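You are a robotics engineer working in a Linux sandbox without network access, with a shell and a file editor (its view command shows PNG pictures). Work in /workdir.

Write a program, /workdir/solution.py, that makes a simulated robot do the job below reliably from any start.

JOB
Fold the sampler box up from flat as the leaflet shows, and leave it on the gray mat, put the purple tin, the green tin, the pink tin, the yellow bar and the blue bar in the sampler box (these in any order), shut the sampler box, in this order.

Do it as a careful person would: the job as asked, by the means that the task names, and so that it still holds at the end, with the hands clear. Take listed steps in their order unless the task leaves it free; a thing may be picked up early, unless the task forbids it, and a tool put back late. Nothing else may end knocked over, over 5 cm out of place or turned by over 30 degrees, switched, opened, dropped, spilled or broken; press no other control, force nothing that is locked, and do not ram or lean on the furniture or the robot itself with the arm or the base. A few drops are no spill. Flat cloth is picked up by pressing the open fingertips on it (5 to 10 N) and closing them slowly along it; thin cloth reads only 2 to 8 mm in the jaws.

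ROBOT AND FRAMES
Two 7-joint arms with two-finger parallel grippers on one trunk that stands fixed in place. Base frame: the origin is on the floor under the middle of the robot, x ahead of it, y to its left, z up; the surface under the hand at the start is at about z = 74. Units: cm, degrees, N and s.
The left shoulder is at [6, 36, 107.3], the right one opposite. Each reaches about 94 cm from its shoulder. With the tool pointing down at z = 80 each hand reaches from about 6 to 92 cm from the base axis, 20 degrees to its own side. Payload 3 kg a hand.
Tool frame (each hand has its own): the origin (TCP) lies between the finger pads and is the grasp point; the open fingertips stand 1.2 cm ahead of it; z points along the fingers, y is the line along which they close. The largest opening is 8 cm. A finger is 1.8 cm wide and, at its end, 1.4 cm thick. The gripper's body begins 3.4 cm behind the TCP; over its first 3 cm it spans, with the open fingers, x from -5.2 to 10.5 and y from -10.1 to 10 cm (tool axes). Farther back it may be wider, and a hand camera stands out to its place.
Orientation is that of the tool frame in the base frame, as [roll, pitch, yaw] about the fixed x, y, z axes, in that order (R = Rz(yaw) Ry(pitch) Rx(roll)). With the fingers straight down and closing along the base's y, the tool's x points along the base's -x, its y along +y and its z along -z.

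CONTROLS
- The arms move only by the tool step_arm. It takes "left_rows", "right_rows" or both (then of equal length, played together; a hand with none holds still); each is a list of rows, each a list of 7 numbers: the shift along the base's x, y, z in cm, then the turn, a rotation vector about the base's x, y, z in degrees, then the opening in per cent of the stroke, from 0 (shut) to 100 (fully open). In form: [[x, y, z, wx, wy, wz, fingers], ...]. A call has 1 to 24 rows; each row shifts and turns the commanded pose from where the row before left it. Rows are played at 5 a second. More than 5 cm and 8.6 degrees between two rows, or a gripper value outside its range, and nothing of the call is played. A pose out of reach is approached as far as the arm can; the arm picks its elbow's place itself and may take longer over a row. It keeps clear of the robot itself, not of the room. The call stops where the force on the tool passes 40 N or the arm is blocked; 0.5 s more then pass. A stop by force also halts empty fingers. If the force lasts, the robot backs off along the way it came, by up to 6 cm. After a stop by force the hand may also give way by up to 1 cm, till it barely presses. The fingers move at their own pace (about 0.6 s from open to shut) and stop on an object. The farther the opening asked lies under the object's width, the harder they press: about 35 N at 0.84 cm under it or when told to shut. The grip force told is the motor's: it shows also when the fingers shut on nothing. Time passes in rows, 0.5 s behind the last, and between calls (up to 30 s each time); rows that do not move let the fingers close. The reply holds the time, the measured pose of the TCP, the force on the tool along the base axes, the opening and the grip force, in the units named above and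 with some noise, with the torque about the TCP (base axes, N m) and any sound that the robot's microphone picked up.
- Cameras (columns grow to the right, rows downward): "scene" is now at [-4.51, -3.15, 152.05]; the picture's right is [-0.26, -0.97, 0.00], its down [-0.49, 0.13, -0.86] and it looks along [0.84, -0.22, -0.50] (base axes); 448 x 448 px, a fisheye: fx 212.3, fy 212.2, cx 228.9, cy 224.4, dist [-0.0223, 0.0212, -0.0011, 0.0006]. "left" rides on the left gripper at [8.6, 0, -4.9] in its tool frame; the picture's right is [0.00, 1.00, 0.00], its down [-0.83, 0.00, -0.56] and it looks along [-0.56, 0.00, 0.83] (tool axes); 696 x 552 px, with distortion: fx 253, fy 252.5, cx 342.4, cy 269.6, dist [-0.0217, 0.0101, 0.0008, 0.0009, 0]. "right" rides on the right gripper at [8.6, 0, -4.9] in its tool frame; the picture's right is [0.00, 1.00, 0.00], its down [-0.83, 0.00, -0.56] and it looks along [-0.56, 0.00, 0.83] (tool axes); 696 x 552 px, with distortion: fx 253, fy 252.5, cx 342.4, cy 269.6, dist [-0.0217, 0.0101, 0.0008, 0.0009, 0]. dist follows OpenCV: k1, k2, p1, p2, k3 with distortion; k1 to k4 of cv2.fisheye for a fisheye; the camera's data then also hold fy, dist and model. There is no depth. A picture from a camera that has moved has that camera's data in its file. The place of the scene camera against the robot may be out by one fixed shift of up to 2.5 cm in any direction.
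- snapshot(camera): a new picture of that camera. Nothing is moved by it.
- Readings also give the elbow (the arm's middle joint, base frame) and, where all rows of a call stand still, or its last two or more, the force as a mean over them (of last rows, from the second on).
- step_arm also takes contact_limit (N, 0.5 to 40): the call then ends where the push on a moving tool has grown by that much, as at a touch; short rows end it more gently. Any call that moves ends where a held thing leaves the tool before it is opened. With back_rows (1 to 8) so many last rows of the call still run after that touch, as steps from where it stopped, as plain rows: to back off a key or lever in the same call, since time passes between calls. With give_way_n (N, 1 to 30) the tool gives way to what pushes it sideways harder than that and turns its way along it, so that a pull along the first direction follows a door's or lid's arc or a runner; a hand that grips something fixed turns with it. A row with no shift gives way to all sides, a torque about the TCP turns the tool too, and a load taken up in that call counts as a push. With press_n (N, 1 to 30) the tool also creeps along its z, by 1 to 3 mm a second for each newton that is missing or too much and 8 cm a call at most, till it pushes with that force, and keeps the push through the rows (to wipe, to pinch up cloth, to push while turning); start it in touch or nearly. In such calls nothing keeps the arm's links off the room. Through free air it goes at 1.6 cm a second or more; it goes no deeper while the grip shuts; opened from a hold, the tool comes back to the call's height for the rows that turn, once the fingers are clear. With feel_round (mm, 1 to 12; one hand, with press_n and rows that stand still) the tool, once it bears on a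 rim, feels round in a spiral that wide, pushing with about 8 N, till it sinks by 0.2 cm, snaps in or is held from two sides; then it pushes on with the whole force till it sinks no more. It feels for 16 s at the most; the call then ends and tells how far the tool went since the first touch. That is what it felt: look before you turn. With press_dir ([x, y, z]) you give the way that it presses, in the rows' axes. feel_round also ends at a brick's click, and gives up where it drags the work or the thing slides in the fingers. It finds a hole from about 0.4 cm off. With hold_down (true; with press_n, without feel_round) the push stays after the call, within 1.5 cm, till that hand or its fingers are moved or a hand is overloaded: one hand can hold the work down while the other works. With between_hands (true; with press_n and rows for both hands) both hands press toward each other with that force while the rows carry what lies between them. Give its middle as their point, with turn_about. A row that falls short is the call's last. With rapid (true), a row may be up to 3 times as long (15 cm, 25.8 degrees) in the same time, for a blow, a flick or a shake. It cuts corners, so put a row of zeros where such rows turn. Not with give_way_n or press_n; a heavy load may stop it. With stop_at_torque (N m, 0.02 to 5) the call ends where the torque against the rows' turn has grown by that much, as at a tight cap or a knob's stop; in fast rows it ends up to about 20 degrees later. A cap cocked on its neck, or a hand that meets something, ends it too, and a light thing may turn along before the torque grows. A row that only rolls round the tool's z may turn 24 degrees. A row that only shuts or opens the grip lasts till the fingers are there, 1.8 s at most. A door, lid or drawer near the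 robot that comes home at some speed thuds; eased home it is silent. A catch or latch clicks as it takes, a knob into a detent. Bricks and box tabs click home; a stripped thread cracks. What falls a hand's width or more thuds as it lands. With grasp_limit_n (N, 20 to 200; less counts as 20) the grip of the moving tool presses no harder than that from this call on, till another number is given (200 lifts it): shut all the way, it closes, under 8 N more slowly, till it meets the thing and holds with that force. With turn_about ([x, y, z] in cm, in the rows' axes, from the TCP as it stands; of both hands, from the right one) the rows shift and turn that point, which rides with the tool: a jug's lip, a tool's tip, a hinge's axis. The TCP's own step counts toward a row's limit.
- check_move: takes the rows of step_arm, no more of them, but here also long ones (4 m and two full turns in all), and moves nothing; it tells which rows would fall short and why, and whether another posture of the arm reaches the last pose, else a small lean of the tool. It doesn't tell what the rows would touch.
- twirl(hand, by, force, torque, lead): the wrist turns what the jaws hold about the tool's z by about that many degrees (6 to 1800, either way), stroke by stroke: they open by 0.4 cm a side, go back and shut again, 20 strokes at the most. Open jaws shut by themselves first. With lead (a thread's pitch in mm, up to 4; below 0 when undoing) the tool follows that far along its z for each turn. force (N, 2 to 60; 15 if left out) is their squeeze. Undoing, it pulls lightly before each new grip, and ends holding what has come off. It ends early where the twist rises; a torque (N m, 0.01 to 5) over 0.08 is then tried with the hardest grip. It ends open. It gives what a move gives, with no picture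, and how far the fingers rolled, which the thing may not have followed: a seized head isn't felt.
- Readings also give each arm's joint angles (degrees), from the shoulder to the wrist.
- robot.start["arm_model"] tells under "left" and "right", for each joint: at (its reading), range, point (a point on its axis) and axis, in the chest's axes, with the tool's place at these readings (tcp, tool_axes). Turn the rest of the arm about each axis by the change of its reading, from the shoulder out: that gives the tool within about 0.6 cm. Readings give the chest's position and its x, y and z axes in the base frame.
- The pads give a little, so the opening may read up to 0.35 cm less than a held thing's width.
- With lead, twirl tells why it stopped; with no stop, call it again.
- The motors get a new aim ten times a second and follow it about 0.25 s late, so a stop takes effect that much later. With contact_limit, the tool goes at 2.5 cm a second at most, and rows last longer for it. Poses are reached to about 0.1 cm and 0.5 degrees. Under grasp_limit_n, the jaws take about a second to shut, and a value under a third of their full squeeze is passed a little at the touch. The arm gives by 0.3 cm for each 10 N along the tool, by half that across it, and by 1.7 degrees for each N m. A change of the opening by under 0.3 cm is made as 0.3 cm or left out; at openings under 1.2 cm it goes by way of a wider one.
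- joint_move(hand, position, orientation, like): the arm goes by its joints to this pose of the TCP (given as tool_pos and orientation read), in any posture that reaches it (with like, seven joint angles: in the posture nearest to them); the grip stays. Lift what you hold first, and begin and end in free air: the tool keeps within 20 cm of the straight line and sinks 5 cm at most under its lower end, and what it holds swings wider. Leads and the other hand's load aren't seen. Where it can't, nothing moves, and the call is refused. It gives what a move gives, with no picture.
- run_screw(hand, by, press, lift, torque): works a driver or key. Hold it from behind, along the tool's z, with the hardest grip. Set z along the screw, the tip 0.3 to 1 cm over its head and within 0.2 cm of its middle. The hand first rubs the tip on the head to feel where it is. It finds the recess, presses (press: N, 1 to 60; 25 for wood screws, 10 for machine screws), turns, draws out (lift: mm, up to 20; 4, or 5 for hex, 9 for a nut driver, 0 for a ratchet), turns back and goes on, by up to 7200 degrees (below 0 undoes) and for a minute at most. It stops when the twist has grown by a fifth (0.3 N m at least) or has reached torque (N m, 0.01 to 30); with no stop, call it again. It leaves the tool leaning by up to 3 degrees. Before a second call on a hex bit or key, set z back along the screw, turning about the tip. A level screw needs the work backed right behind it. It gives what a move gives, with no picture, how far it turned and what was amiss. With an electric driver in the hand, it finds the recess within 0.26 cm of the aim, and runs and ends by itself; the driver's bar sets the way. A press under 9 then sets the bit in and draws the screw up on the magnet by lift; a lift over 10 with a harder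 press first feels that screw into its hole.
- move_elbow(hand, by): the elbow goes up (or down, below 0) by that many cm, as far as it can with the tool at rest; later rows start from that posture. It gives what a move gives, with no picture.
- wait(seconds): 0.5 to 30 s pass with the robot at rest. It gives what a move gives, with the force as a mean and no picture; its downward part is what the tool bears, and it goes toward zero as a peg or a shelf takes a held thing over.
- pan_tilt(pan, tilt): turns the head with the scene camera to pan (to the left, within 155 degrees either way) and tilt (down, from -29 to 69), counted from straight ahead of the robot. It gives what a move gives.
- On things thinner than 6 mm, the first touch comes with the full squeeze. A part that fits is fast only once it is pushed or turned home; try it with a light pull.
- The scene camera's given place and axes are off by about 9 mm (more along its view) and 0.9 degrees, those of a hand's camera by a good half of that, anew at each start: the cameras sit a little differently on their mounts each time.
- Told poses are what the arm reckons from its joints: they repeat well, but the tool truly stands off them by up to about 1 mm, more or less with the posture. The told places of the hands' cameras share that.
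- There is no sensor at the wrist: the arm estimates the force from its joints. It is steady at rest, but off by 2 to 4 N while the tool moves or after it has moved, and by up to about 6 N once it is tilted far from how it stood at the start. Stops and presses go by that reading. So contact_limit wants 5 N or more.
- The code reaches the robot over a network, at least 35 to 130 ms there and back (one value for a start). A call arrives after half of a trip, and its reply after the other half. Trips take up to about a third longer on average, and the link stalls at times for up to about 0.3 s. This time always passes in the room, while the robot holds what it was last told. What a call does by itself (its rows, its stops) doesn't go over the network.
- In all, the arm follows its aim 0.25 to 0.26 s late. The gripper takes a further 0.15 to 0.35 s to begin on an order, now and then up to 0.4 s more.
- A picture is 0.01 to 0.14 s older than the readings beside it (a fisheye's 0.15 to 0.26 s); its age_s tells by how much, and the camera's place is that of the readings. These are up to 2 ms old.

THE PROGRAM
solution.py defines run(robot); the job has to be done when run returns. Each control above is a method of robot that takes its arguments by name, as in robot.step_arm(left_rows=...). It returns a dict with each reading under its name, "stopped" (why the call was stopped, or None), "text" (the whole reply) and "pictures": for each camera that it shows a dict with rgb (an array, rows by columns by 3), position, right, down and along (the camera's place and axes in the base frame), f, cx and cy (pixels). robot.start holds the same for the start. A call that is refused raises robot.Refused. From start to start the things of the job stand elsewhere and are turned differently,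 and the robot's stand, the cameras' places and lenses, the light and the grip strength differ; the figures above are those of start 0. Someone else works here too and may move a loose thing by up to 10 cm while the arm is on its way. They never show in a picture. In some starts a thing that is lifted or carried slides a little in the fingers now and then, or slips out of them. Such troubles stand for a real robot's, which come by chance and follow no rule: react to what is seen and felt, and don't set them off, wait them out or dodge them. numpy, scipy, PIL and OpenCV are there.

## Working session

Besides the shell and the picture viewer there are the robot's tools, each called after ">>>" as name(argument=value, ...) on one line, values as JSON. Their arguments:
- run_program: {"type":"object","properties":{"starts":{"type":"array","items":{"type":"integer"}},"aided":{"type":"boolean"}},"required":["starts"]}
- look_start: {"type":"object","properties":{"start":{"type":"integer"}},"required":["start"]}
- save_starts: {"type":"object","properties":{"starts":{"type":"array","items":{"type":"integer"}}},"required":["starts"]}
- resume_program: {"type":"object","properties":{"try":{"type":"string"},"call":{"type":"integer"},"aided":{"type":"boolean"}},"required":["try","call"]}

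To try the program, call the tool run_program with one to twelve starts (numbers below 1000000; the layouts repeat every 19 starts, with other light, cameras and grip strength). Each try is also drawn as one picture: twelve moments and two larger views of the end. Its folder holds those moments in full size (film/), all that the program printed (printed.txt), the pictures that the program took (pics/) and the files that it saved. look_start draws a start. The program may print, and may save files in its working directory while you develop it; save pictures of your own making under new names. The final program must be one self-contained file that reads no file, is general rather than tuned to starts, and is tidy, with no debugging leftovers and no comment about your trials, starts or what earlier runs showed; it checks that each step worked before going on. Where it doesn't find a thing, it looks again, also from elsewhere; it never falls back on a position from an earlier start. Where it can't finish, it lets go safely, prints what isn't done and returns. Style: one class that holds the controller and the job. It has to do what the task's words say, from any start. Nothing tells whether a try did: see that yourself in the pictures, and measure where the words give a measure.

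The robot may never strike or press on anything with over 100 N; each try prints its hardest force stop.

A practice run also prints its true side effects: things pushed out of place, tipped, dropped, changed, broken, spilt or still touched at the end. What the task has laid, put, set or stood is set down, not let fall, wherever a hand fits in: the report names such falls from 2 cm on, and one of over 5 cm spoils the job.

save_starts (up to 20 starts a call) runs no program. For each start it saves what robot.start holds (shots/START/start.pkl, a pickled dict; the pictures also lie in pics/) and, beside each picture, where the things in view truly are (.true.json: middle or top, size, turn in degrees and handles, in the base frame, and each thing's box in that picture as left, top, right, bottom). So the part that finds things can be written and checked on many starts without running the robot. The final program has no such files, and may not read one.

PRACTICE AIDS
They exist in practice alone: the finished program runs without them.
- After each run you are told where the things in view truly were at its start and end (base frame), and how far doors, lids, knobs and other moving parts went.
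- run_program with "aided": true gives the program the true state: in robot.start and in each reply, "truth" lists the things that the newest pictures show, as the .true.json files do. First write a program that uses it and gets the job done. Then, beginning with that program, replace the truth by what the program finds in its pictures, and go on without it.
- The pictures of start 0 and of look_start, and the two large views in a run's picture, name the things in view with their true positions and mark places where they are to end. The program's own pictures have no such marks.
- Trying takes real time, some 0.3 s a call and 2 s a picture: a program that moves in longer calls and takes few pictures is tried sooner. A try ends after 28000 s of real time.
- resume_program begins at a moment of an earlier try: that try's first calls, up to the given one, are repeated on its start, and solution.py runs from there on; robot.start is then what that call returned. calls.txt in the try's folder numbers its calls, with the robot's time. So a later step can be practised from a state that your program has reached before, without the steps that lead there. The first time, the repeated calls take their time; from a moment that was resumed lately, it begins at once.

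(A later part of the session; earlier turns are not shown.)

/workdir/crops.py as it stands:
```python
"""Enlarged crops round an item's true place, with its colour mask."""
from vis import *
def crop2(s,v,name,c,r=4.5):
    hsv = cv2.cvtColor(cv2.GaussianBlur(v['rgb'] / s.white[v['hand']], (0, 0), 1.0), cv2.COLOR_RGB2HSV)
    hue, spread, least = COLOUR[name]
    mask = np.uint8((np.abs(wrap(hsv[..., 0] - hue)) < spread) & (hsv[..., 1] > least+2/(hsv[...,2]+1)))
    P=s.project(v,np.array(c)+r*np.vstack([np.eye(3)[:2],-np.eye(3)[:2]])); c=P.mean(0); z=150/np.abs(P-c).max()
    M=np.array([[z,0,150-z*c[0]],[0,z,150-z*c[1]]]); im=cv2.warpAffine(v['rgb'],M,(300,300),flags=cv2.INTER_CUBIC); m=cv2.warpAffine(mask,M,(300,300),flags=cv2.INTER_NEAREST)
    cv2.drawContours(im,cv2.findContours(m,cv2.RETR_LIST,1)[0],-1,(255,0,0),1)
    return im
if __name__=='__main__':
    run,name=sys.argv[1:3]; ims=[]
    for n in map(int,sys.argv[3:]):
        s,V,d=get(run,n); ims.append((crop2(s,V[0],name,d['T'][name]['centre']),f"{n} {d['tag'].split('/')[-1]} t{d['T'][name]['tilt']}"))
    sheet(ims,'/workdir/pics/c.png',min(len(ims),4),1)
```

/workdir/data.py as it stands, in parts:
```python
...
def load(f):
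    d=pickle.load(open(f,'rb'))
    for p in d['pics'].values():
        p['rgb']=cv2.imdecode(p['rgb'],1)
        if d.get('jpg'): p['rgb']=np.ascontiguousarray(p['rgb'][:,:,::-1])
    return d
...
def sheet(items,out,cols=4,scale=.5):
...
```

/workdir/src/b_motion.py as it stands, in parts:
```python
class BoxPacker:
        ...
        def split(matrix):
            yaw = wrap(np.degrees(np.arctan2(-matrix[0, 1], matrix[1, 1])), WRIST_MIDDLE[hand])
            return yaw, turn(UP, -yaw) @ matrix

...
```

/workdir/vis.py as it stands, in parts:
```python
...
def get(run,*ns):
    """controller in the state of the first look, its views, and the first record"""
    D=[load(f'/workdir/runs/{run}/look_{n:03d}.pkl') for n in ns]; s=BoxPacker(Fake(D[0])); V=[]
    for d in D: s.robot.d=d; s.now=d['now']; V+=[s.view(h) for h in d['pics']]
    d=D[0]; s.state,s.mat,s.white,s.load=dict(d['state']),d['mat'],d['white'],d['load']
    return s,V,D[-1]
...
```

>>> resume_program(try="063_start8", call=92, aided=true)

```text
start 8: the program crashed; ended at 231 s after 29 calls; force stops 0; side effects: none; picture: runs/066_start8/film.png
truly, at the start (base frame, cm): sampler box middle [58.5, -7.8, 74.2], turned 174.0 degrees; gray mat top [57.1, -6.0, 74.0], turned -90.0 degrees; purple tin middle [58.8, 23.8, 75.9], turned -125.0 degrees; sampler box inside top [58.5, -7.9, 74.3], turned 174.0 degrees; green tin middle [51.4, 29.0, 75.9], turned -125.0 degrees; pink tin middle [44.1, 34.1, 75.9], turned -125.0 degrees; yellow bar middle [59.9, 32.3, 75.9], turned -125.0 degrees; blue bar middle [51.7, 38.0, 75.9], turned -125.0 degrees; cream prep board middle [53.6, 32.0, 74.5], turned -125.0 degrees; sampler box back wall middle [57.3, -17.9, 74.2], turned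 to -0.0 degrees (shut 90.0, open 0.0); sampler box right side middle [46.8, -6.4, 74.2], turned to -0.0 degrees (shut 90.0, open 0.0); sampler box right back ear middle [45.7, -16.5, 74.2], turned to 0.0 degrees (shut 90.0, open 0.0); sampler box left side middle [70.2, -9.1, 74.2], turned to -0.0 degrees (shut 90.0, open 0.0); sampler box front wall middle [59.6, 2.4, 74.2], turned to -0.0 degrees (shut 90.0, open 0.0); sampler box left back ear middle [69.0, -19.2, 74.2], turned to 0.0 degrees (shut 90.0, open 0.0); sampler box lid middle [56.2, -27.6, 74.2], turned to 0.0 degrees (shut 90.0, open 0.0)
truly, at the end (base frame, cm): sampler box middle [58.7, -7.8, 74.2], turned 173.0 degrees; gray mat top [57.1, -6.0, 74.0], turned -90.0 degrees; purple tin middle [58.7, 23.9, 75.9], turned -174.0 degrees; sampler box inside top [58.7, -7.9, 74.3], turned 173.0 degrees; green tin middle [51.4, 29.0, 75.9], turned -125.0 degrees; pink tin middle [44.1, 34.1, 75.9], turned -125.0 degrees; yellow bar middle [59.9, 32.3, 75.9], turned -125.0 degrees; blue bar middle [51.7, 38.0, 75.9], turned -125.0 degrees; cream prep board middle [53.6, 32.0, 74.5], turned -125.0 degrees; sampler box inner wall middle [60.6, 8.1, 74.2], turned to 0.1 degrees (shut 90.0, open 0.0); sampler box lid flap middle [55.2, -36.9, 74.2], turned to 0.0 degrees (shut 90.0, open 0.0); sampler box wall top middle [60.2, 5.2, 74.2], turned to 0.1 degrees (shut 90.0, open 0.0); sampler box front wall middle [59.9, 2.3, 74.2], turned to -0.0 degrees (shut 90.0, open 0.0); sampler box lid middle [56.3, -27.6, 74.2], turned to -0.0 degrees (shut 90.0, open 0.0); sampler box right front ear middle [48.2, 3.7, 74.2], turned to 0.0 degrees (shut 90.0, open 0.0); sampler box right lid wing middle [45.6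, -26.7, 74.2], turned to 0.0 degrees (shut 90.0, open 0.0)
truly, parts that move: sampler box back wall turns from 90 (shut) to 0 (open) degrees: -0 at the start, -0 to -0 on the way, 0 at the end; sampler box right side turns from 90 (shut) to 0 (open) degrees: -0 at the start, -0 to -0 on the way, 0 at the end; sampler box right back ear turns from 90 (shut) to 0 (open) degrees: 0 at the start, 0 to 0 on the way, 0 at the end; sampler box left side turns from 90 (shut) to 0 (open) degrees: -0 at the start, -0 to -0 on the way, 0 at the end; sampler box front wall turns from 90 (shut) to 0 (open) degrees: -0 at the start, -0.1 to -0 on the way, -0 at the end; sampler box left back ear turns from 90 (shut) to 0 (open) degrees: 0 at the start, 0 to 0 on the way, 0 at the end; sampler box lid turns from 90 (shut) to 0 (open) degrees: 0 at the start, 0 to 0 on the way, -0 at the end; sampler box lid flap turns from 90 (shut) to 0 (open) degrees: 0 at the start, 0 to 0 on the way, 0 at the end
Traceback (most recent call last):
  File "solution.py", line 10, in run
    s.go_on(name,0)
    ~~~~~~~^^^^^^^^
  File "/workdir/drops.py", line 59, in go_on
    s.go('left',[s.at((*spot[:2],8),0)]); s.set_down([s.at((*spot[:2],spot[2]+s.load['below']+.1),0,step=.5)]); s.robot.snapshot(camera='left')
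                                          ~~~~~~~~~~^^^^^^^^^^^^^^^^^^^^^^^^^^^^^^^^^^^^^^^^^^^^^^^^^^^^^^^^^^
  File "/workdir/packer.py", line 1030, in set_down
    raise RuntimeError(self.now['stopped'] or 'a pose is out of reach')
RuntimeError: stopped in row 5 (left hand): the held thing left the tool; the commanded pose is now the measured one
```

```bash
cd /workdir && cat > t_bare.py <<'E'
from crops import *
import glob
def cases():
    for run,name in(('064_start2','green tin'),('065_start3','green tin'),('066_start8','purple tin')):
        for f in sorted(glob.glob(f'runs/{run}/look_*.pkl')):
            if 'shots' in pickle.load(open(f,'rb'))['tag'].split('/')[-1]: yield run,name,int(f[-7:-4])
    for n in (6,8,14,16): yield '061_start65','green tin',n
if __name__=='__main__':
    ims=[]
    for k,(run,name,n) in enumerate(cases()):
        if k%4 not in(0,2) or run=='061_start65': continue
        s,V,d=get(run,n); ims.append((crop2(s,V[0],name,d['T'][name]['centre']),f"{run[4:]} {n} t{d['T'][name]['tilt']}"))
    sheet(ims,'/workdir/pics/c.png',6,.7)
E
python3 t_bare.py; grep -h "lies\|stroke\|x2" runs/06[56]*/trace.txt | cut -c1-120
```

```text
  lies [-1.3  2.   2.4] 90
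  spot L3 green tin x2 misfit 0.05 at [-1.1  1.9  0.1] err [-0.22  0.14 -0.07] tilt 85/90
  stroke [1.6 2.2 3.5] 7 [-4.  -0.5  0.8] tip
  lies [-4.2  1.6  1.2] 180
  lies [-0.2 -6.1  2.4] 90
  spot L3 purple tin x2 misfit 0.09 at [-0.1 -5.8  0.6] err [-0.12 -0.24  0.38] tilt 87/90
  stroke [-0.3 -3.1  3.9] -86 [ 0.3 -4.   0.8] tip
  lies [-0.1 -8.8  1.2] 180
```

View /workdir/pics/c.png

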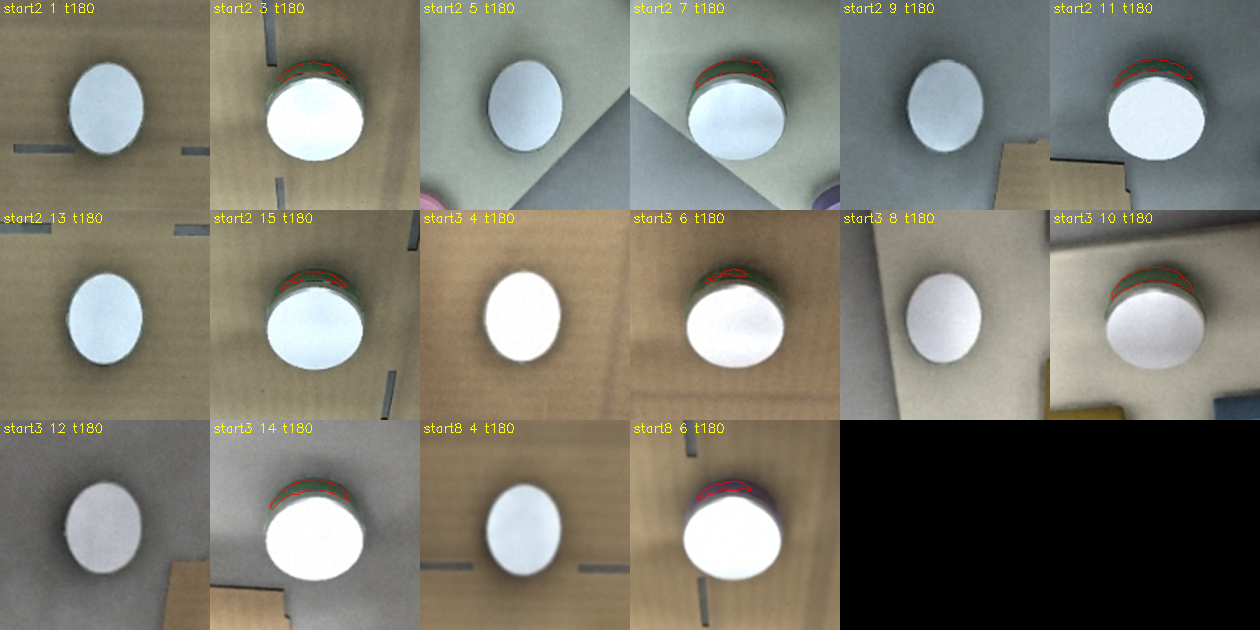

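```bash
cd /workdir && ls && wc -l src/*.py && cat src/a_head.py src/model.py
```

```text
__pycache__
aided.py
build.py
colours.py
crops.py
data.py
dev.py
dims.py
drops.py
ed.py
job.py
kin.py
lib.py
mock.py
packer.py
pics
runs
shots
sol_full.py
solution.py
src
src_053
src_056
src_059
stages.py
stages_045.py
start0
summ.py
summ2.py
t_agree.py
t_arm.py
t_arm2.py
t_arm3.py
t_bare.py
t_find.py
t_items.py
t_lie.py
t_mask.py
t_rev.py
t_scan.py
t_shine.py
tr.sh
track.py
vis.py
viz.py
   58 src/a_head.py
  145 src/b_motion.py
  333 src/c_vision.py
  289 src/d_steps.py
  173 src/e_items.py
  117 src/f_job.py
   91 src/model.py
 1206 total
"""Folds the sampler box up from flat, packs the tins and bars into it and shuts it.

The box's frame has its origin under the middle of the base, on the mat. Y points to the lid, X to the side that
is turned toward the robot. Lengths are in cm, angles in degrees.
"""
import re
from itertools import combinations_with_replacement, product
from operator import itemgetter

import cv2
import numpy as np
from scipy import ndimage
from scipy.optimize import least_squares
from scipy.spatial.transform import Rotation

HANDS = ('left', 'right')
UP = np.array([0.0, 0.0, 1.0])
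TO_LID = np.array([0.0, 1.0, 0.0])

# The hand: fingertips ahead of the TCP, a finger's thickness, the middle of each wrist's range of turn.
TIP, FINGER = 1.2, 1.4
CAMERA_OUT, STIFFNESS = 8.6, 24.0
SHOULDER = {'left': (6, 36), 'right': (6, -36)}
WRIST_MIDDLE = {'left': 5.0, 'right': 75.0}

# Joint angles of the right arm with its elbow outward, which keeps its wrist away from the left one.
ELBOW_OUT = [-28.0, 31.0, 42.0, 142.0, -20.0, 12.0, -62.0]

# The mat: its height and half its depth and width.
MAT_Z, MAT_HALF = 74.04, np.array([19.5, 44.5])

# The blank: hinges from the middle of the base, and widths of the panels.
CARD, HINGE_Z = 0.25, 0.125
SIDE_X, EAR_Y, WALL_Y, WING_X = 9.13, 7.27, 7.56, 8.72
WALL, WALL_TOP, INNER, LID, FLAP = 5.25, 0.57, 5.4, 14.25, 4.4
RIM_Z = HINGE_Z + WALL

# Where along the front wall the left hand works it, and the angles to which the folds spring back.
ROLL_X = 5.8
REST = {'side': 80, 'ear': 97, 'wing': 95, 'flap': 61}


def sin(degrees):
    return np.sin(np.radians(degrees))


def cos(degrees):
    return np.cos(np.radians(degrees))


def wrap(degrees, about=0.0):
    return (degrees - about + 180.0) % 360.0 - 180.0 + about


def turn(axis, degrees=1.0):
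    return Rotation.from_rotvec(np.radians(degrees) * np.asarray(axis, float)).as_matrix()


def blank_panels():
    """For each panel: the one it hangs on, a point of its hinge, the way from there out, and its outline when flat."""
    def mirrored(half):
        return half + [(-x, y) for x, y in half[::-1]]

    top, inner = -WALL_Y - WALL, -WALL_Y - WALL - WALL_TOP
    tab, foot = inner - INNER, inner - INNER + 0.22
    lid, flap = WALL_Y + WALL, WALL_Y + WALL + LID
    panels = {
        'base': (None, (0, 0), (0, 1), mirrored([(SIDE_X, -WALL_Y), (SIDE_X, WALL_Y)])),
        'front': ('base', (0, -WALL_Y), (0, -1), mirrored([(9.22, -WALL_Y), (9.22, top)])),
        'top': ('front', (0, top), (0, -1), mirrored([(8.86, top), (8.86, inner)])),
        'inner': ('top', (0, inner), (0, -1), mirrored([(8.86, inner), (8.59, foot), (6.7, foot), (6.55, tab),
                                                         (3.25, tab), (3.1, foot)])),
        'back': ('base', (0, WALL_Y), (0, 1), mirrored([(9.22, WALL_Y), (9.22, lid)])),
        'lid': ('back', (0, lid), (0, 1), mirrored([(WING_X, lid), (WING_X, flap)])),
        'flap': ('lid', (0, flap), (0, 1), mirrored([(8.21, flap), (7.04, flap + FLAP)]))}
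    for side, name in ((1, 'near'), (-1, 'far')):
        rim = SIDE_X + WALL
        panels[name + ' side'] = ('base', (SIDE_X * side, 0), (side, 0),
                                  [(x * side, y) for x, y in ((SIDE_X, -EAR_Y), (rim, -EAR_Y), (rim, EAR_Y), (SIDE_X, EAR_Y))])
        wing = [(0, 0.65), (0.8, 0.8), (1.8, 1.45), (3.08, 2.9), (4.43, 5.45), (4.43, 11.95), (0, 13.65)]
        panels[name + ' wing'] = ('lid', (WING_X * side, 0), (side, 0), [((WING_X + u) * side, lid + s) for u, s in wing])
        ear = [(9.4, EAR_Y), (rim - 0.17, EAR_Y), (rim - 0.17, 11.35), (13.12, 13.23), (9.4, 13.23)]
        for end, place in ((1, ' back ear'), (-1, ' front ear')):
            panels[name + place] = (name + ' side', (0, EAR_Y * end), (0, end), [(x * side, y * end) for x, y in ear])
    return panels


def outline_marks():
    """Points along the panels' outlines when flat, each with its panel and its ways along the edge and outward."""
    marks = []
    for index, (*_, outline) in enumerate(PANELS.values()):
        corners = np.array(outline, np.float32)
        sense = np.sign(cv2.contourArea(corners, oriented=True))
        for start, end in zip(corners, np.roll(corners, -1, 0)):
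            length = np.linalg.norm(end - start)
            x, y = (end - start) / length
            marks += [(index, (*(start + s * np.array([x, y])), 0), (x, y, 0), (sense * y, -sense * x, 0))
                      for s in np.arange(0.4, length - 0.3, 0.5)]
    return [np.array(column) for column in zip(*marks)]


def panel_chart():
    """The flat blank drawn at 20 pixels a cm around the pixel (700, 700), each panel in its number; -1 is beside it."""
    chart = np.full((1400, 1400), -1, np.int16)
    for index, (*_, outline) in enumerate(PANELS.values()):
        cv2.fillPoly(chart, [np.int32(np.round(np.array(outline) * 20 + 700))], index)
    return chart


PANELS = blank_panels()
HINGES = list(PANELS)[1:]
MARK_PANEL, MARK_PLACE, MARK_ALONG, MARK_OUT = outline_marks()
CHART = panel_chart()

# Angles at which the front wall, its top and its inner wall, and the back wall, the lid and its flap may come to rest.
ROLL = (0, 0, 0), (15, 0, 15), (35, 15, 20), (35, 55, 20), (35, 55, 52), (52, 55, 52), (90, 85, 93)
LID_POSES = *product((32, 55, 78), (0, 20, 40), (62,)), (85, 65, 62), (88, 91, 89)

# The tins and bars: the width in the jaws, and points of the coloured part, from the item's middle.
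WIDTH = {'bar': 3.6, 'tin': 4.2}
SHAPE = {'bar': np.array([(x, y, z) + 0.17 * axis * np.sign((x, y, z)) for axis in np.eye(3)
                          for x, y, z in product(np.linspace(-2.43, 2.43, 4), (-1.63, 0, 1.63), (-0.73, 0.73))]),
         'tin': np.array([(r * cos(a), r * sin(a), z) for a in range(0, 360, 10) for r, z in ((2.13, 0), (2.13, 0.75), (2, 0.9))])}

# Roll, pitch and yaw near which an item lies: flat, or in any way after a fall.
FLAT = {'bar': [(0, 0, 0), (0, 0, 90)], 'tin': [(0, 0, 0)]}
FALLEN = {'bar': FLAT['bar'] + [(90, 0, 0), (90, 0, 90), (0, 90, 0), (0, 90, 90)],
          'tin': FLAT['tin'] + [(180, 0, 0)] + [(90, 0, yaw) for yaw in range(0, 360, 90)]}
WAYS = np.array([(cos(a), sin(a)) for a in range(0, 360, 12)]).T

# Their colours: the hue, how far it may be off, and the least saturation.
COLOUR = {'yellow bar': (53, 13, 0.3), 'blue bar': (206, 26, 0.2), 'purple tin': (268, 28, 0.15),
          'green tin': (125, 35, 0.15), 'pink tin': (335, 28, 0.15)}

# Where each goes in the box, in the order of packing, and how the hand faces there so that its fingers have room.
SLOTS = {'green tin': (3.3, 4.2, -90), 'pink tin': (-3.3, 4.2, -90), 'yellow bar': (5.3, -1.7, 0),
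         'blue bar': (-5.3, -1.7, 0), 'purple tin': (0, -1.2, 0)}

# Points along the faces of the folded box's walls.
WALLS = np.array([point for part in np.linspace(-1, 1, 37) for face in (0, 1) for point in (
    (9 * part, -6.85 - 0.85 * face, 0), (9 * part, 7 + 0.4 * face, 0), (9 + 0.3 * face, 7.4 * part, 0), (-9 - 0.3 * face, 7.4 * part, 0))])

# The table's top in cells of half a cm.
CELL = 0.5
TABLE = np.stack(np.meshgrid(np.arange(15, 105, CELL), np.arange(-80, 70, CELL), [MAT_Z], indexing='ij'), -1)[:, :, 0]

# What is fitted to the pictures besides the hinges' angles: the box's pose and how each camera sits on its mount.
POSE = {'x': 1.0, 'y': 1.0, 'yaw': 2.0}
MOUNTS = {hand: [f'{hand} {kind} {axis}' for kind in ('shift', 'tilt') for axis in 'xyz'] for hand in HANDS}
```

```bash
cd /workdir && cat src/c_vision.py
```

```text
    # ------------------------------------------------------------------ seeing

    def view(self, hand):
        """A new picture, with how warm and how light it is: card is warm and the mat is not, whatever the shade."""
        view = dict(self.robot.snapshot(camera=hand)['pictures'][hand], hand=hand)
        view['hands'] = {each: (*self.pose(each), self.now[each + '_finger_gap']) for each in HANDS}
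        rgb = cv2.GaussianBlur(view['rgb'].astype(np.float32), (0, 0), 0.8)
        total = rgb.sum(2) + 15
        view['tone'] = np.dstack([(rgb[..., 0] - rgb[..., 2]) / total, np.log(total)])
        return view

    def camera(self, view, state=None):
        """The place and axes of a view's camera, corrected for how it sits on its mount."""
        mount = np.array([(state or self.state)[name] for name in MOUNTS[view['hand']]])
        axes = np.column_stack([view['right'], view['down'], view['along']])
        return view['position'] + axes @ mount[:3], axes @ turn(mount[3:])

    def project(self, view, points, state=None):
        """Pixels of points of the base frame; those outside the field of view go far off the picture."""
        eye, axes = self.camera(view, state)
        local = (points - eye) @ axes
        x, y = np.moveaxis(local[..., :2] / np.maximum(local[..., 2:], 1e-3), -1, 0)
        k1, k2, p1, p2, k3 = view['dist']
        r2 = np.minimum(x * x + y * y, 5.0)
        scale = 1 + r2 * (k1 + r2 * (k2 + r2 * k3))
        x, y = x * scale + 2 * p1 * x * y + p2 * (r2 + 2 * x * x), y * scale + 2 * p2 * x * y + p1 * (r2 + 2 * y * y)
        pixels = np.stack([view['cx'] + view['f'] * x, view['cy'] + view['fy'] * y], -1)
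        return np.where((r2 < 5.0)[..., None], pixels, -1e3)

    def shown(self, view, points):
        """Which points are in the picture and not behind a hand."""
        pixels, eye = self.project(view, points), self.camera(view)[0]
        free = ((pixels > 4) & (pixels < np.array(view['rgb'].shape[1::-1]) - 5)).all(-1)
        for hand, (place, turned, gap) in view['hands'].items():
            boxes = [((-2.9, -11, -11), (2.9, 11, -2.9))]
            for side in (1, -1):
                boxes += [((-1.3, side * (gap / 2 - 0.3), -3.4), (1.3, side * (gap / 2 + 1.8), 1.6)),
                          ((-1.4, side * (gap / 2 - 0.3), -3.4), (1.4, side * (gap / 2 + 3.2), -0.4))]
            if hand == 'left' and self.load:
                boxes += [((-3, -gap / 2, -0.4), (3, gap / 2, 2.2))]
            if hand != view['hand']:
                boxes += [((-5.8, -2.8, -9), (11.3, 2.8, -4)), ((-5.5, -5.5, -35), (5.5, 5.5, -10))]
            start, rays = (eye - place) @ turned, (points - eye) @ turned + 1e-9
            for corner, opposite in boxes:
                one, other = (corner - start) / rays, (opposite - start) / rays
                free &= np.maximum(np.minimum(one, other).max(-1), 0) > np.minimum(np.maximum(one, other).min(-1), 1)
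        return free

    def on_mat(self, points, margin=0.0):
        return (np.abs(points[..., :2] - self.mat) < MAT_HALF - margin).all(-1)

    @staticmethod
    def sample(image, pixels):
        return cv2.remap(image, pixels.astype(np.float32), None, cv2.INTER_LINEAR, borderMode=cv2.BORDER_REPLICATE)

    @staticmethod
    def frames(state):
        """For each panel, the turn and the shift that take it from the flat blank to its place in the base frame."""
        frames = {None: (turn(UP, state['yaw']), np.array([state['x'], state['y'], MAT_Z + HINGE_Z]))}
        for name, (parent, hinge, out, _) in PANELS.items():
            fold, hinge, (turned, shift) = turn([out[1], -out[0], 0], state.get(name, 0.0)), np.array([*hinge, 0]), frames[parent]
            frames[name] = turned @ fold, shift + turned @ (hinge - fold @ hinge)
        return [np.array(column) for column in zip(*map(frames.get, PANELS))]

    @staticmethod
    def first_hit(frames, eye, points):
        """For the rays from the eye through the points: the panel that each meets (or -1), and how far along."""
        turned, shift = frames
        start = np.einsum('pij,pi->pj', turned, eye - shift)[:, None]
        rays = (points - eye) @ turned
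        reach = -start[..., 2] / (rays[..., 2] + 1e-9)
        cell = np.clip((start + reach[..., None] * rays)[..., :2] * 20 + 700.5, 0, 1399).astype(int)
        reach[(CHART[cell[..., 1], cell[..., 0]] != np.arange(len(turned))[:, None]) | (reach < 0)] = np.inf
        return np.where(np.isfinite(reach.min(0)), reach.argmin(0), -1), reach.min(0)

    def edges(self, view, state):
        """The marks of the panels' outlines that should show as edges, and what lies behind them."""
        frames, eye = self.frames(state), self.camera(view, state)[0]
        turned, shift = frames[0][MARK_PANEL], frames[1][MARK_PANEL]
        place, along, out = (np.einsum('nij,nj->ni', turned, flat) for flat in (MARK_PLACE, MARK_ALONG, MARK_OUT))
        place, normal = place + shift, turned[..., 2]
        distance = np.linalg.norm(place - eye, axis=1)
        across = np.cross(along, place - eye)
        across *= (np.sign((across * out).sum(1)) / np.linalg.norm(across, axis=1))[:, None]
        step = across * np.maximum(0.3, distance / 90)[:, None]
        (inside, _), (behind, depth) = (self.first_hit(frames, eye, place + way * step) for way in (-1, 1))
        depth = (depth - 1) * distance
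        alike = (behind >= 0) & (np.abs((frames[0][behind, :, 2] * normal).sum(1)) > 0.85)
        keep = (inside == MARK_PANEL) & ~alike & (depth > -0.8) & self.shown(view, place)
        crease = depth < 0
        face = np.where(crease, np.sign(((eye - place) * normal).sum(1)), np.sign((across * normal).sum(1)))
        flat = MARK_PLACE + CARD / 2 * (face[:, None] * UP - crease[:, None] * MARK_OUT)
        ray = place + step - eye
        ground = eye + ray * ((MAT_Z - eye[2]) / np.minimum(ray[:, 2], -1e-6))[:, None]
        before_mat = (behind < 0) & self.on_mat(ground, 0.8)
        keep &= (behind >= 0) | (ground[:, 0] > self.mat[0] - MAT_HALF[0] + 0.8)
        pixel = self.project(view, place, state)
        tangent, outward = (self.project(view, place + 0.05 * way, state) - pixel for way in (along, across))
        way = tangent[:, ::-1] * [1, -1] / (np.linalg.norm(tangent, axis=1)[:, None] + 1e-9)
        zoom = (way * outward).sum(1) / 0.05
        edges = dict(panel=MARK_PANEL, flat=flat, way=way * np.sign(zoom)[:, None], zoom=np.abs(zoom), before_mat=before_mat)
        return {key: value[keep & (np.linalg.norm(tangent, axis=1) > 0.1)] for key, value in edges.items()}

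    def edge_pixels(self, view, edges, state):
        turned, shift = self.frames(state)
        return self.project(view, np.einsum('nij,nj->ni', turned[edges['panel']], edges['flat']) + shift[edges['panel']], state)

    def match(self, view, state, reach):
        """Looks for each edge within `reach` of its place, and adds how far off (pixels) and how clear (0 to 1) it is."""
        edges = self.edges(view, state)
        if not len(edges['panel']):
            return dict(edges, pixel=np.zeros((0, 2)), off=np.zeros(0), clear=np.zeros(0))
        pixel, way, parts = self.edge_pixels(view, edges, state), edges['way'][:, None], np.linspace(-1, 1, 41)
        offsets = np.maximum(reach * edges['zoom'], 2.0)[:, None] * parts
        line = pixel[:, None] + offsets[..., None] * way
        warmer, lighter = np.moveaxis(self.sample(view['tone'], line - 2 * way) - self.sample(view['tone'], line + 2 * way), -1, 0)
        strength = np.where(edges['before_mat'][:, None], np.maximum(warmer, 0) / 0.12, np.hypot(warmer / 0.1, lighter / 0.4))
        best = (np.tanh(strength) * (1 - 0.4 * parts ** 2)).argmax(1)[:, None]
        peak, middle = np.take_along_axis(strength, best, 1), np.take_along_axis(offsets, best, 1)
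        weight = np.maximum(strength - 0.6 * peak, 0) * (np.abs(offsets - middle) < 3) + 1e-9
        return dict(edges, pixel=pixel, off=(weight * offsets).sum(1) / weight.sum(1), clear=np.clip(1.5 * peak[:, 0] - 0.3, 0, 1))

    def fit(self, views, state, play, reaches=(1.2, 0.8, 0.5, 0.3, 0.2, 0.2)):
        """Moves the outlines onto the pictures' edges; `play` names what may change, and by about how much."""
        names, prior = list(play), state
        stiff = 1 / np.array(list(play.values())) ** 2
        for reach in reaches:
            slopes, offs, noises, weights = [], [], [], []
            for view in views:
                edges = self.match(view, state, reach)
                moved = [self.edge_pixels(view, edges, {**state, name: state[name] + 0.01}) - edges['pixel'] for name in names]
                slopes.append((np.array(moved) * edges['way']).sum(2).T / 0.01)
                offs.append(edges['off'])
                noises.append(0.6 + 0.03 * edges['zoom'] + 0.25 * (reach - 0.2) * edges['zoom'])
                weights.append(edges['clear'] * np.where(edges['before_mat'], 0.3, 0.06))
            slope, off, noise, weight = map(np.concatenate, (slopes, offs, noises, weights))
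            strain, change = np.array([state[name] - prior[name] for name in names]), np.zeros(len(names))
            for _ in range(6):
                trust = weight / noise ** 2 / (1 + ((off - slope @ change) / (2 * noise)) ** 2) ** 2
                change = np.linalg.solve(slope.T * trust @ slope + np.diag(stiff), slope.T @ (trust * off) - stiff * strain)
            state = {**state, **{name: state[name] + step for name, step in zip(names, change)}}
        return state

    def score(self, views, state):
        """How well a state explains the pictures: edges that show count for it, missing ones against it."""
        found = [self.match(view, state, 0.25) for view in views]
        return sum(((edges['clear'] - 0.5) * np.where(edges['before_mat'], 1.0, 0.5)).sum() for edges in found)

    def agrees(self, views, state):
        """Whether most of the outline that should show against the mat does."""
        clear = np.concatenate([edges['clear'][edges['before_mat']] for edges in (self.match(view, state, 0.25) for view in views)])
        return len(clear) < 20 or clear.mean() > 0.6

    def table_warmth(self, view):
        return self.sample(view['tone'][..., 0].copy(), self.project(view, TABLE)), self.shown(view, TABLE)

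    def find_mat(self, views):
        """The mat is the rectangle at whose border the table's wood begins."""
        half, votes = np.int32(MAT_HALF / CELL), 0.0
        for warmth, shown in map(self.table_warmth, views):
            for axis in (0, 1):
                rise = np.clip(np.roll(warmth, -2, axis) - np.roll(warmth, 2, axis), -0.2, 0.2) * shown
                border = ndimage.convolve1d(rise, np.ones(2 * half[1 - axis] + 1), 1 - axis, mode='constant')
                votes += np.roll(border, -half[axis], axis) - np.roll(border, half[axis], axis)
        self.mat = TABLE.reshape(-1, 3)[ndimage.gaussian_filter(votes, 1).argmax(), :2]

    def silhouette(self, view, state):
        """The cells of the table that the box hides."""
        eye, cells = self.camera(view)[0], np.zeros(TABLE.shape[:2], np.float32)
        for turned, shift, (*_, outline) in zip(*self.frames(state), PANELS.values()):
            rays = np.array(outline) @ turned[:, :2].T + shift - eye
            ground = eye + rays * (MAT_Z - eye[2]) / np.minimum(rays[:, 2:], -1)
            cv2.fillPoly(cells, [np.int32(np.round((ground - TABLE[0, 0])[:, 1::-1] / CELL * 8))], 1.0, shift=3)
        return cells

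    def find_box(self, views):
        """Lays the box's silhouette over what has the colour of card on the mat."""
        cards, size = [], TABLE.shape[:2]
        for view in views:
            (warmth, shown), (red, _, blue) = self.table_warmth(view), self.white[view['hand']]
            cards.append(np.clip((warmth - (red - blue) / 3 - 0.075) / 0.04, -1, 1) * (shown & self.on_mat(TABLE, 0.5)))
        spectra, state = [np.fft.rfft2(card) for card in cards], self.state
        for turns in (range(-90, 91, 5), range(-6, 7, 2), range(-2, 3)):
            trials = []
            for twist in turns:
                trial = {**state, 'yaw': state['yaw'] + twist}
                overlap = np.fft.irfft2(sum(spectrum * np.fft.rfft2(self.silhouette(view, trial)).conj()
                                            for view, spectrum in zip(views, spectra)), size)
                x, y = ((np.unravel_index(overlap.argmax(), size) + np.divide(size, 2)) % size - np.divide(size, 2)) * CELL
                trials.append((overlap.max(), {**trial, 'x': state['x'] + x, 'y': state['y'] + y}))
            state = max(trials, key=lambda trial: trial[0])[1]
        return state

    def mat_gray(self, view):
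        """The mat's colour in a picture, which serves as that camera's white."""
        warmth, shown = self.table_warmth(view)
        known = shown & self.on_mat(TABLE, 1.5)
        low, high = np.percentile(warmth[known], (10, 40))
        gray = np.median(self.sample(view['rgb'], self.project(view, TABLE))[known & (warmth >= low) & (warmth <= high)], 0)
        return np.float32(gray / gray.mean())

    def patches(self, view, name, height):
        """The patches of an item's colour and about its size, each with a first guess of its pose. Glare may split one."""
        hsv = cv2.cvtColor(cv2.GaussianBlur(view['rgb'] / self.white[view['hand']], (0, 0), 1.0), cv2.COLOR_RGB2HSV)
        hue, spread, least = COLOUR[name]
        mask = np.uint8((np.abs(wrap(hsv[..., 0] - hue)) < spread) & (hsv[..., 1] > least + 2 / (hsv[..., 2] + 1)))
        mask = cv2.morphologyEx(cv2.morphologyEx(mask, cv2.MORPH_OPEN, np.ones((3, 3))), cv2.MORPH_CLOSE, np.ones((5, 5)))
        place, turned, gap = view['hands'][view['hand']]
        for side in (1, -1):
            pad = np.array(list(product((-1.2, 1.2), (side * (gap / 2 - 0.05), side * (gap / 2 + 1.6)), (-1.5, 1.4))))
            cv2.fillConvexPoly(mask, cv2.convexHull(np.int32(self.project(view, place + pad @ turned.T))), 0)
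        pieces = [piece for piece in cv2.findContours(mask, cv2.RETR_EXTERNAL, cv2.CHAIN_APPROX_SIMPLE)[0] if cv2.contourArea(piece) > 30]
        eye, axes = self.camera(view)
        lens = np.array([[view['f'], 0, view['cx']], [0, view['fy'], view['cy']], [0, 0, 1]])
        for pair in combinations_with_replacement(pieces, 2):
            hull = np.float32(cv2.convexHull(np.vstack(pair)))
            rays = np.insert(cv2.undistortPoints(hull, lens, np.array(view['dist']))[:, 0], 2, 1, axis=1) @ axes.T
            top = eye + rays * (height + 1.3 - eye[2]) / np.minimum(rays[:, 2:], -0.01)
            middle, (length, width), yaw = cv2.minAreaRect(np.float32(top[:, :2]))
            if length * width > 4 and max(length, width) < 9:
                yield dict(view=view, eye=eye, reach=(hull[:, 0] @ WAYS).max(0), zoom=np.sqrt(cv2.contourArea(hull) / (length * width)),
                           guess=np.array([*middle, height, yaw]))

    def fit_item(self, name, patches, play, lie, sway):
        """The pose at which an item's outline lies on the patches, and the mean misfit.

        Its height may differ from the guess by about `play`, and its roll and pitch from `lie` by about `sway`.
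        """
        shape, guess = SHAPE[name[-3:]], patches[-1]['guess']

        def placed(pose):
            turned = Rotation.from_euler('xyz', pose[3:6], degrees=True).as_matrix()
            return turned, pose[:3] + UP * np.abs(shape @ turned[2]).max()

        def misfit(pose):
            (turned, middle), offs = placed(pose), []
            for patch in patches:
                eye = (patch['eye'] - middle) @ turned
                shown = shape[:, :2] @ eye[:2] > 0.6 * np.linalg.norm(eye[:2]) if name.endswith('tin') and eye[2] < 0.9 else slice(None)
                reach = (self.project(patch['view'], shape[shown] @ turned.T + middle) @ WAYS).max(0)
                offs.append((reach + pose[6] - patch['reach']) / patch['zoom'])
            return np.concatenate([*offs, 0.1 * np.array([(pose[2] - guess[2]) / play, *(pose[3:5] - lie[:2]) / sway, pose[6]])])

        fit = least_squares(misfit, [*guess[:3], *lie[:2], guess[3] + lie[2], 0], x_scale=[1, 1, 1, 20, 20, 20, 1],
                            loss='soft_l1', f_scale=0.1, max_nfev=20)
        turned, middle = placed(fit.x)
        return dict(place=fit.x[:3], middle=middle, normal=turned[:, 2], tilt=np.degrees(np.arccos(min(abs(turned[2, 2]), 1))),
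                    points=np.vstack([shape, -shape, shape / 2]) @ turned.T + middle, misfit=np.abs(fit.fun).mean())

    def shine(self, view, item):
        """How light the picture is where a tin on its rim shows bare metal. This tells its underside from its lid."""
        rim = item['middle'] - 0.55 * item['normal'] + [turn(item['normal'], angle) @ UP * 2 for angle in range(-50, 51, 10)]
        return self.sample(view['tone'], self.project(view, rim[None]))[0, :, 1].mean()

    def spot(self, views, name, height, play):
        """The best sighting of an item that all the views agree on, or None. Its height is known within `play`.

        One that has fallen may lie in any way, and a tin may then show only its bare underside.
        """
        def fits(colour, lies, play, sway):
            return [self.fit_item(name, patches, play, lie, sway)
                    for patches in product(*(self.patches(view, colour, height) for view in views)) for lie in lies[name[-3:]]
                    if np.ptp([patch['guess'][:2] for patch in patches], axis=0).max() < 3 and self.in_field(patches[0]['guess'])]

        def best(found):
            return min(found, key=itemgetter('misfit'), default=None)

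        flat, tin = best(fits(name, FLAT, play, 0.3)), name.endswith('tin')
        if name not in self.fallen or flat and flat['misfit'] < 0.12:
            return flat
        found = fits(name, FALLEN, 1.0, 15)
        fallen = best(found)
        if tin and fallen and fallen['tilt'] > 70:
            fallen = max((each for each in found if each['misfit'] < fallen['misfit'] + 0.04), key=lambda each: self.shine(views[-1], each))
        return fallen if fallen and fallen['misfit'] < 0.6 * flat['misfit'] else flat

    def in_field(self, place):
        """Whether a place is on the table between the lid's end of the mat and the left arm's reach."""
        x, y = place[:2] - self.mat
        return -24 < y < 66 and -23 < x < (19 if y < 21 else 34)

    def look(self, *hands, **expected):
        """Follows small moves of the box and its raised panels, from where the hands are."""
        views, state = [self.view(hand) for hand in hands or HANDS], {**self.state, **expected}
        state = self.fit(views, state, {**POSE, **{name: 6.0 for name in HINGES if state[name] > 5 and name not in self.locked}})
        if not self.agrees(views, state):
            raise RuntimeError('the box is not as it was')
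        self.state = state

    def survey(self, middle):
        """Pictures of the whole table, from high above either side of its middle."""
        self.move(**{hand: [dict(place=np.array([54, middle + 35 * side, MAT_Z + 35]), gap=self.jaw[hand],
                                 turned=turn(UP, 90 * side) @ np.diag([1.0, -1.0, -1.0]))] for hand, side in zip(HANDS, (1, -1))})
        return [self.view(hand) for hand in HANDS]

    def calibrate(self):
        """Finds the mat and the blank, and learns from the blank's outline how the cameras sit on their mounts."""
        views = self.survey(-5)
        self.find_mat(views)
        self.white = {view['hand']: self.mat_gray(view) for view in views}
        self.state.update(x=self.mat[0], y=self.mat[1], yaw=180.0, **dict.fromkeys(MOUNTS['left'] + MOUNTS['right'], 0.0))
        self.state = self.find_box(views)
        for left, right in ((((0, -7, 14), 90), ((3, 26, 10), 60)), (((3, -12, 14), 0), ((3, 17, 14), 0)),
                            (((0, -14, 20), -90), ((0, 22, 20), 90))):
            self.move(left=[self.at(*left)], right=[self.at(*right)])
            views += [self.view(hand) for hand in HANDS]
        play = {'x': 2.0, 'y': 2.0, 'yaw': 3.0, **dict.fromkeys(MOUNTS['left'] + MOUNTS['right'], 0.5)}
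        self.state = self.fit(views, self.state, play, (2, 1.5, 1, 0.6, 0.4, 0.2, 0.2, 0.2))
        self.find_mat(views[:2])
        return all(self.agrees([view], self.state) for view in views)

    def review(self, options=({},)):
        """Looks at the box from both ends and takes the best of the options, which are sets of angles.

        After a step that met no trouble, a near tie goes to the last option.
        """
        def best(views, state):
            trials = [self.fit(views, {**state, **option}, {**POSE, **dict.fromkeys(option, 8.0)}) for option in options]
            return max(trials, key=lambda trial: self.score(views, trial) + 6 * (trial is trials[-1] and not self.trouble))

        lid_up = max(option.get('back', self.state['back']) for option in options) > 10
        self.move(left=[self.at((0, -15, 17) if lid_up else (0, -12, 14), -90)],
                  right=[self.at((0, 33, 18) if lid_up else (0, 22, 14), 90)])
        self.lift_elbows()
        views = [self.view(hand) for hand in HANDS]
        state = best(views, self.state)
        if not all(self.agrees([view], state) for view in views):
            views = self.survey(self.mat[1])
            state = best(views, self.find_box(views))
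            if not self.agrees(views, state):
                raise RuntimeError('the box is not to be found')
        self.state = state
```

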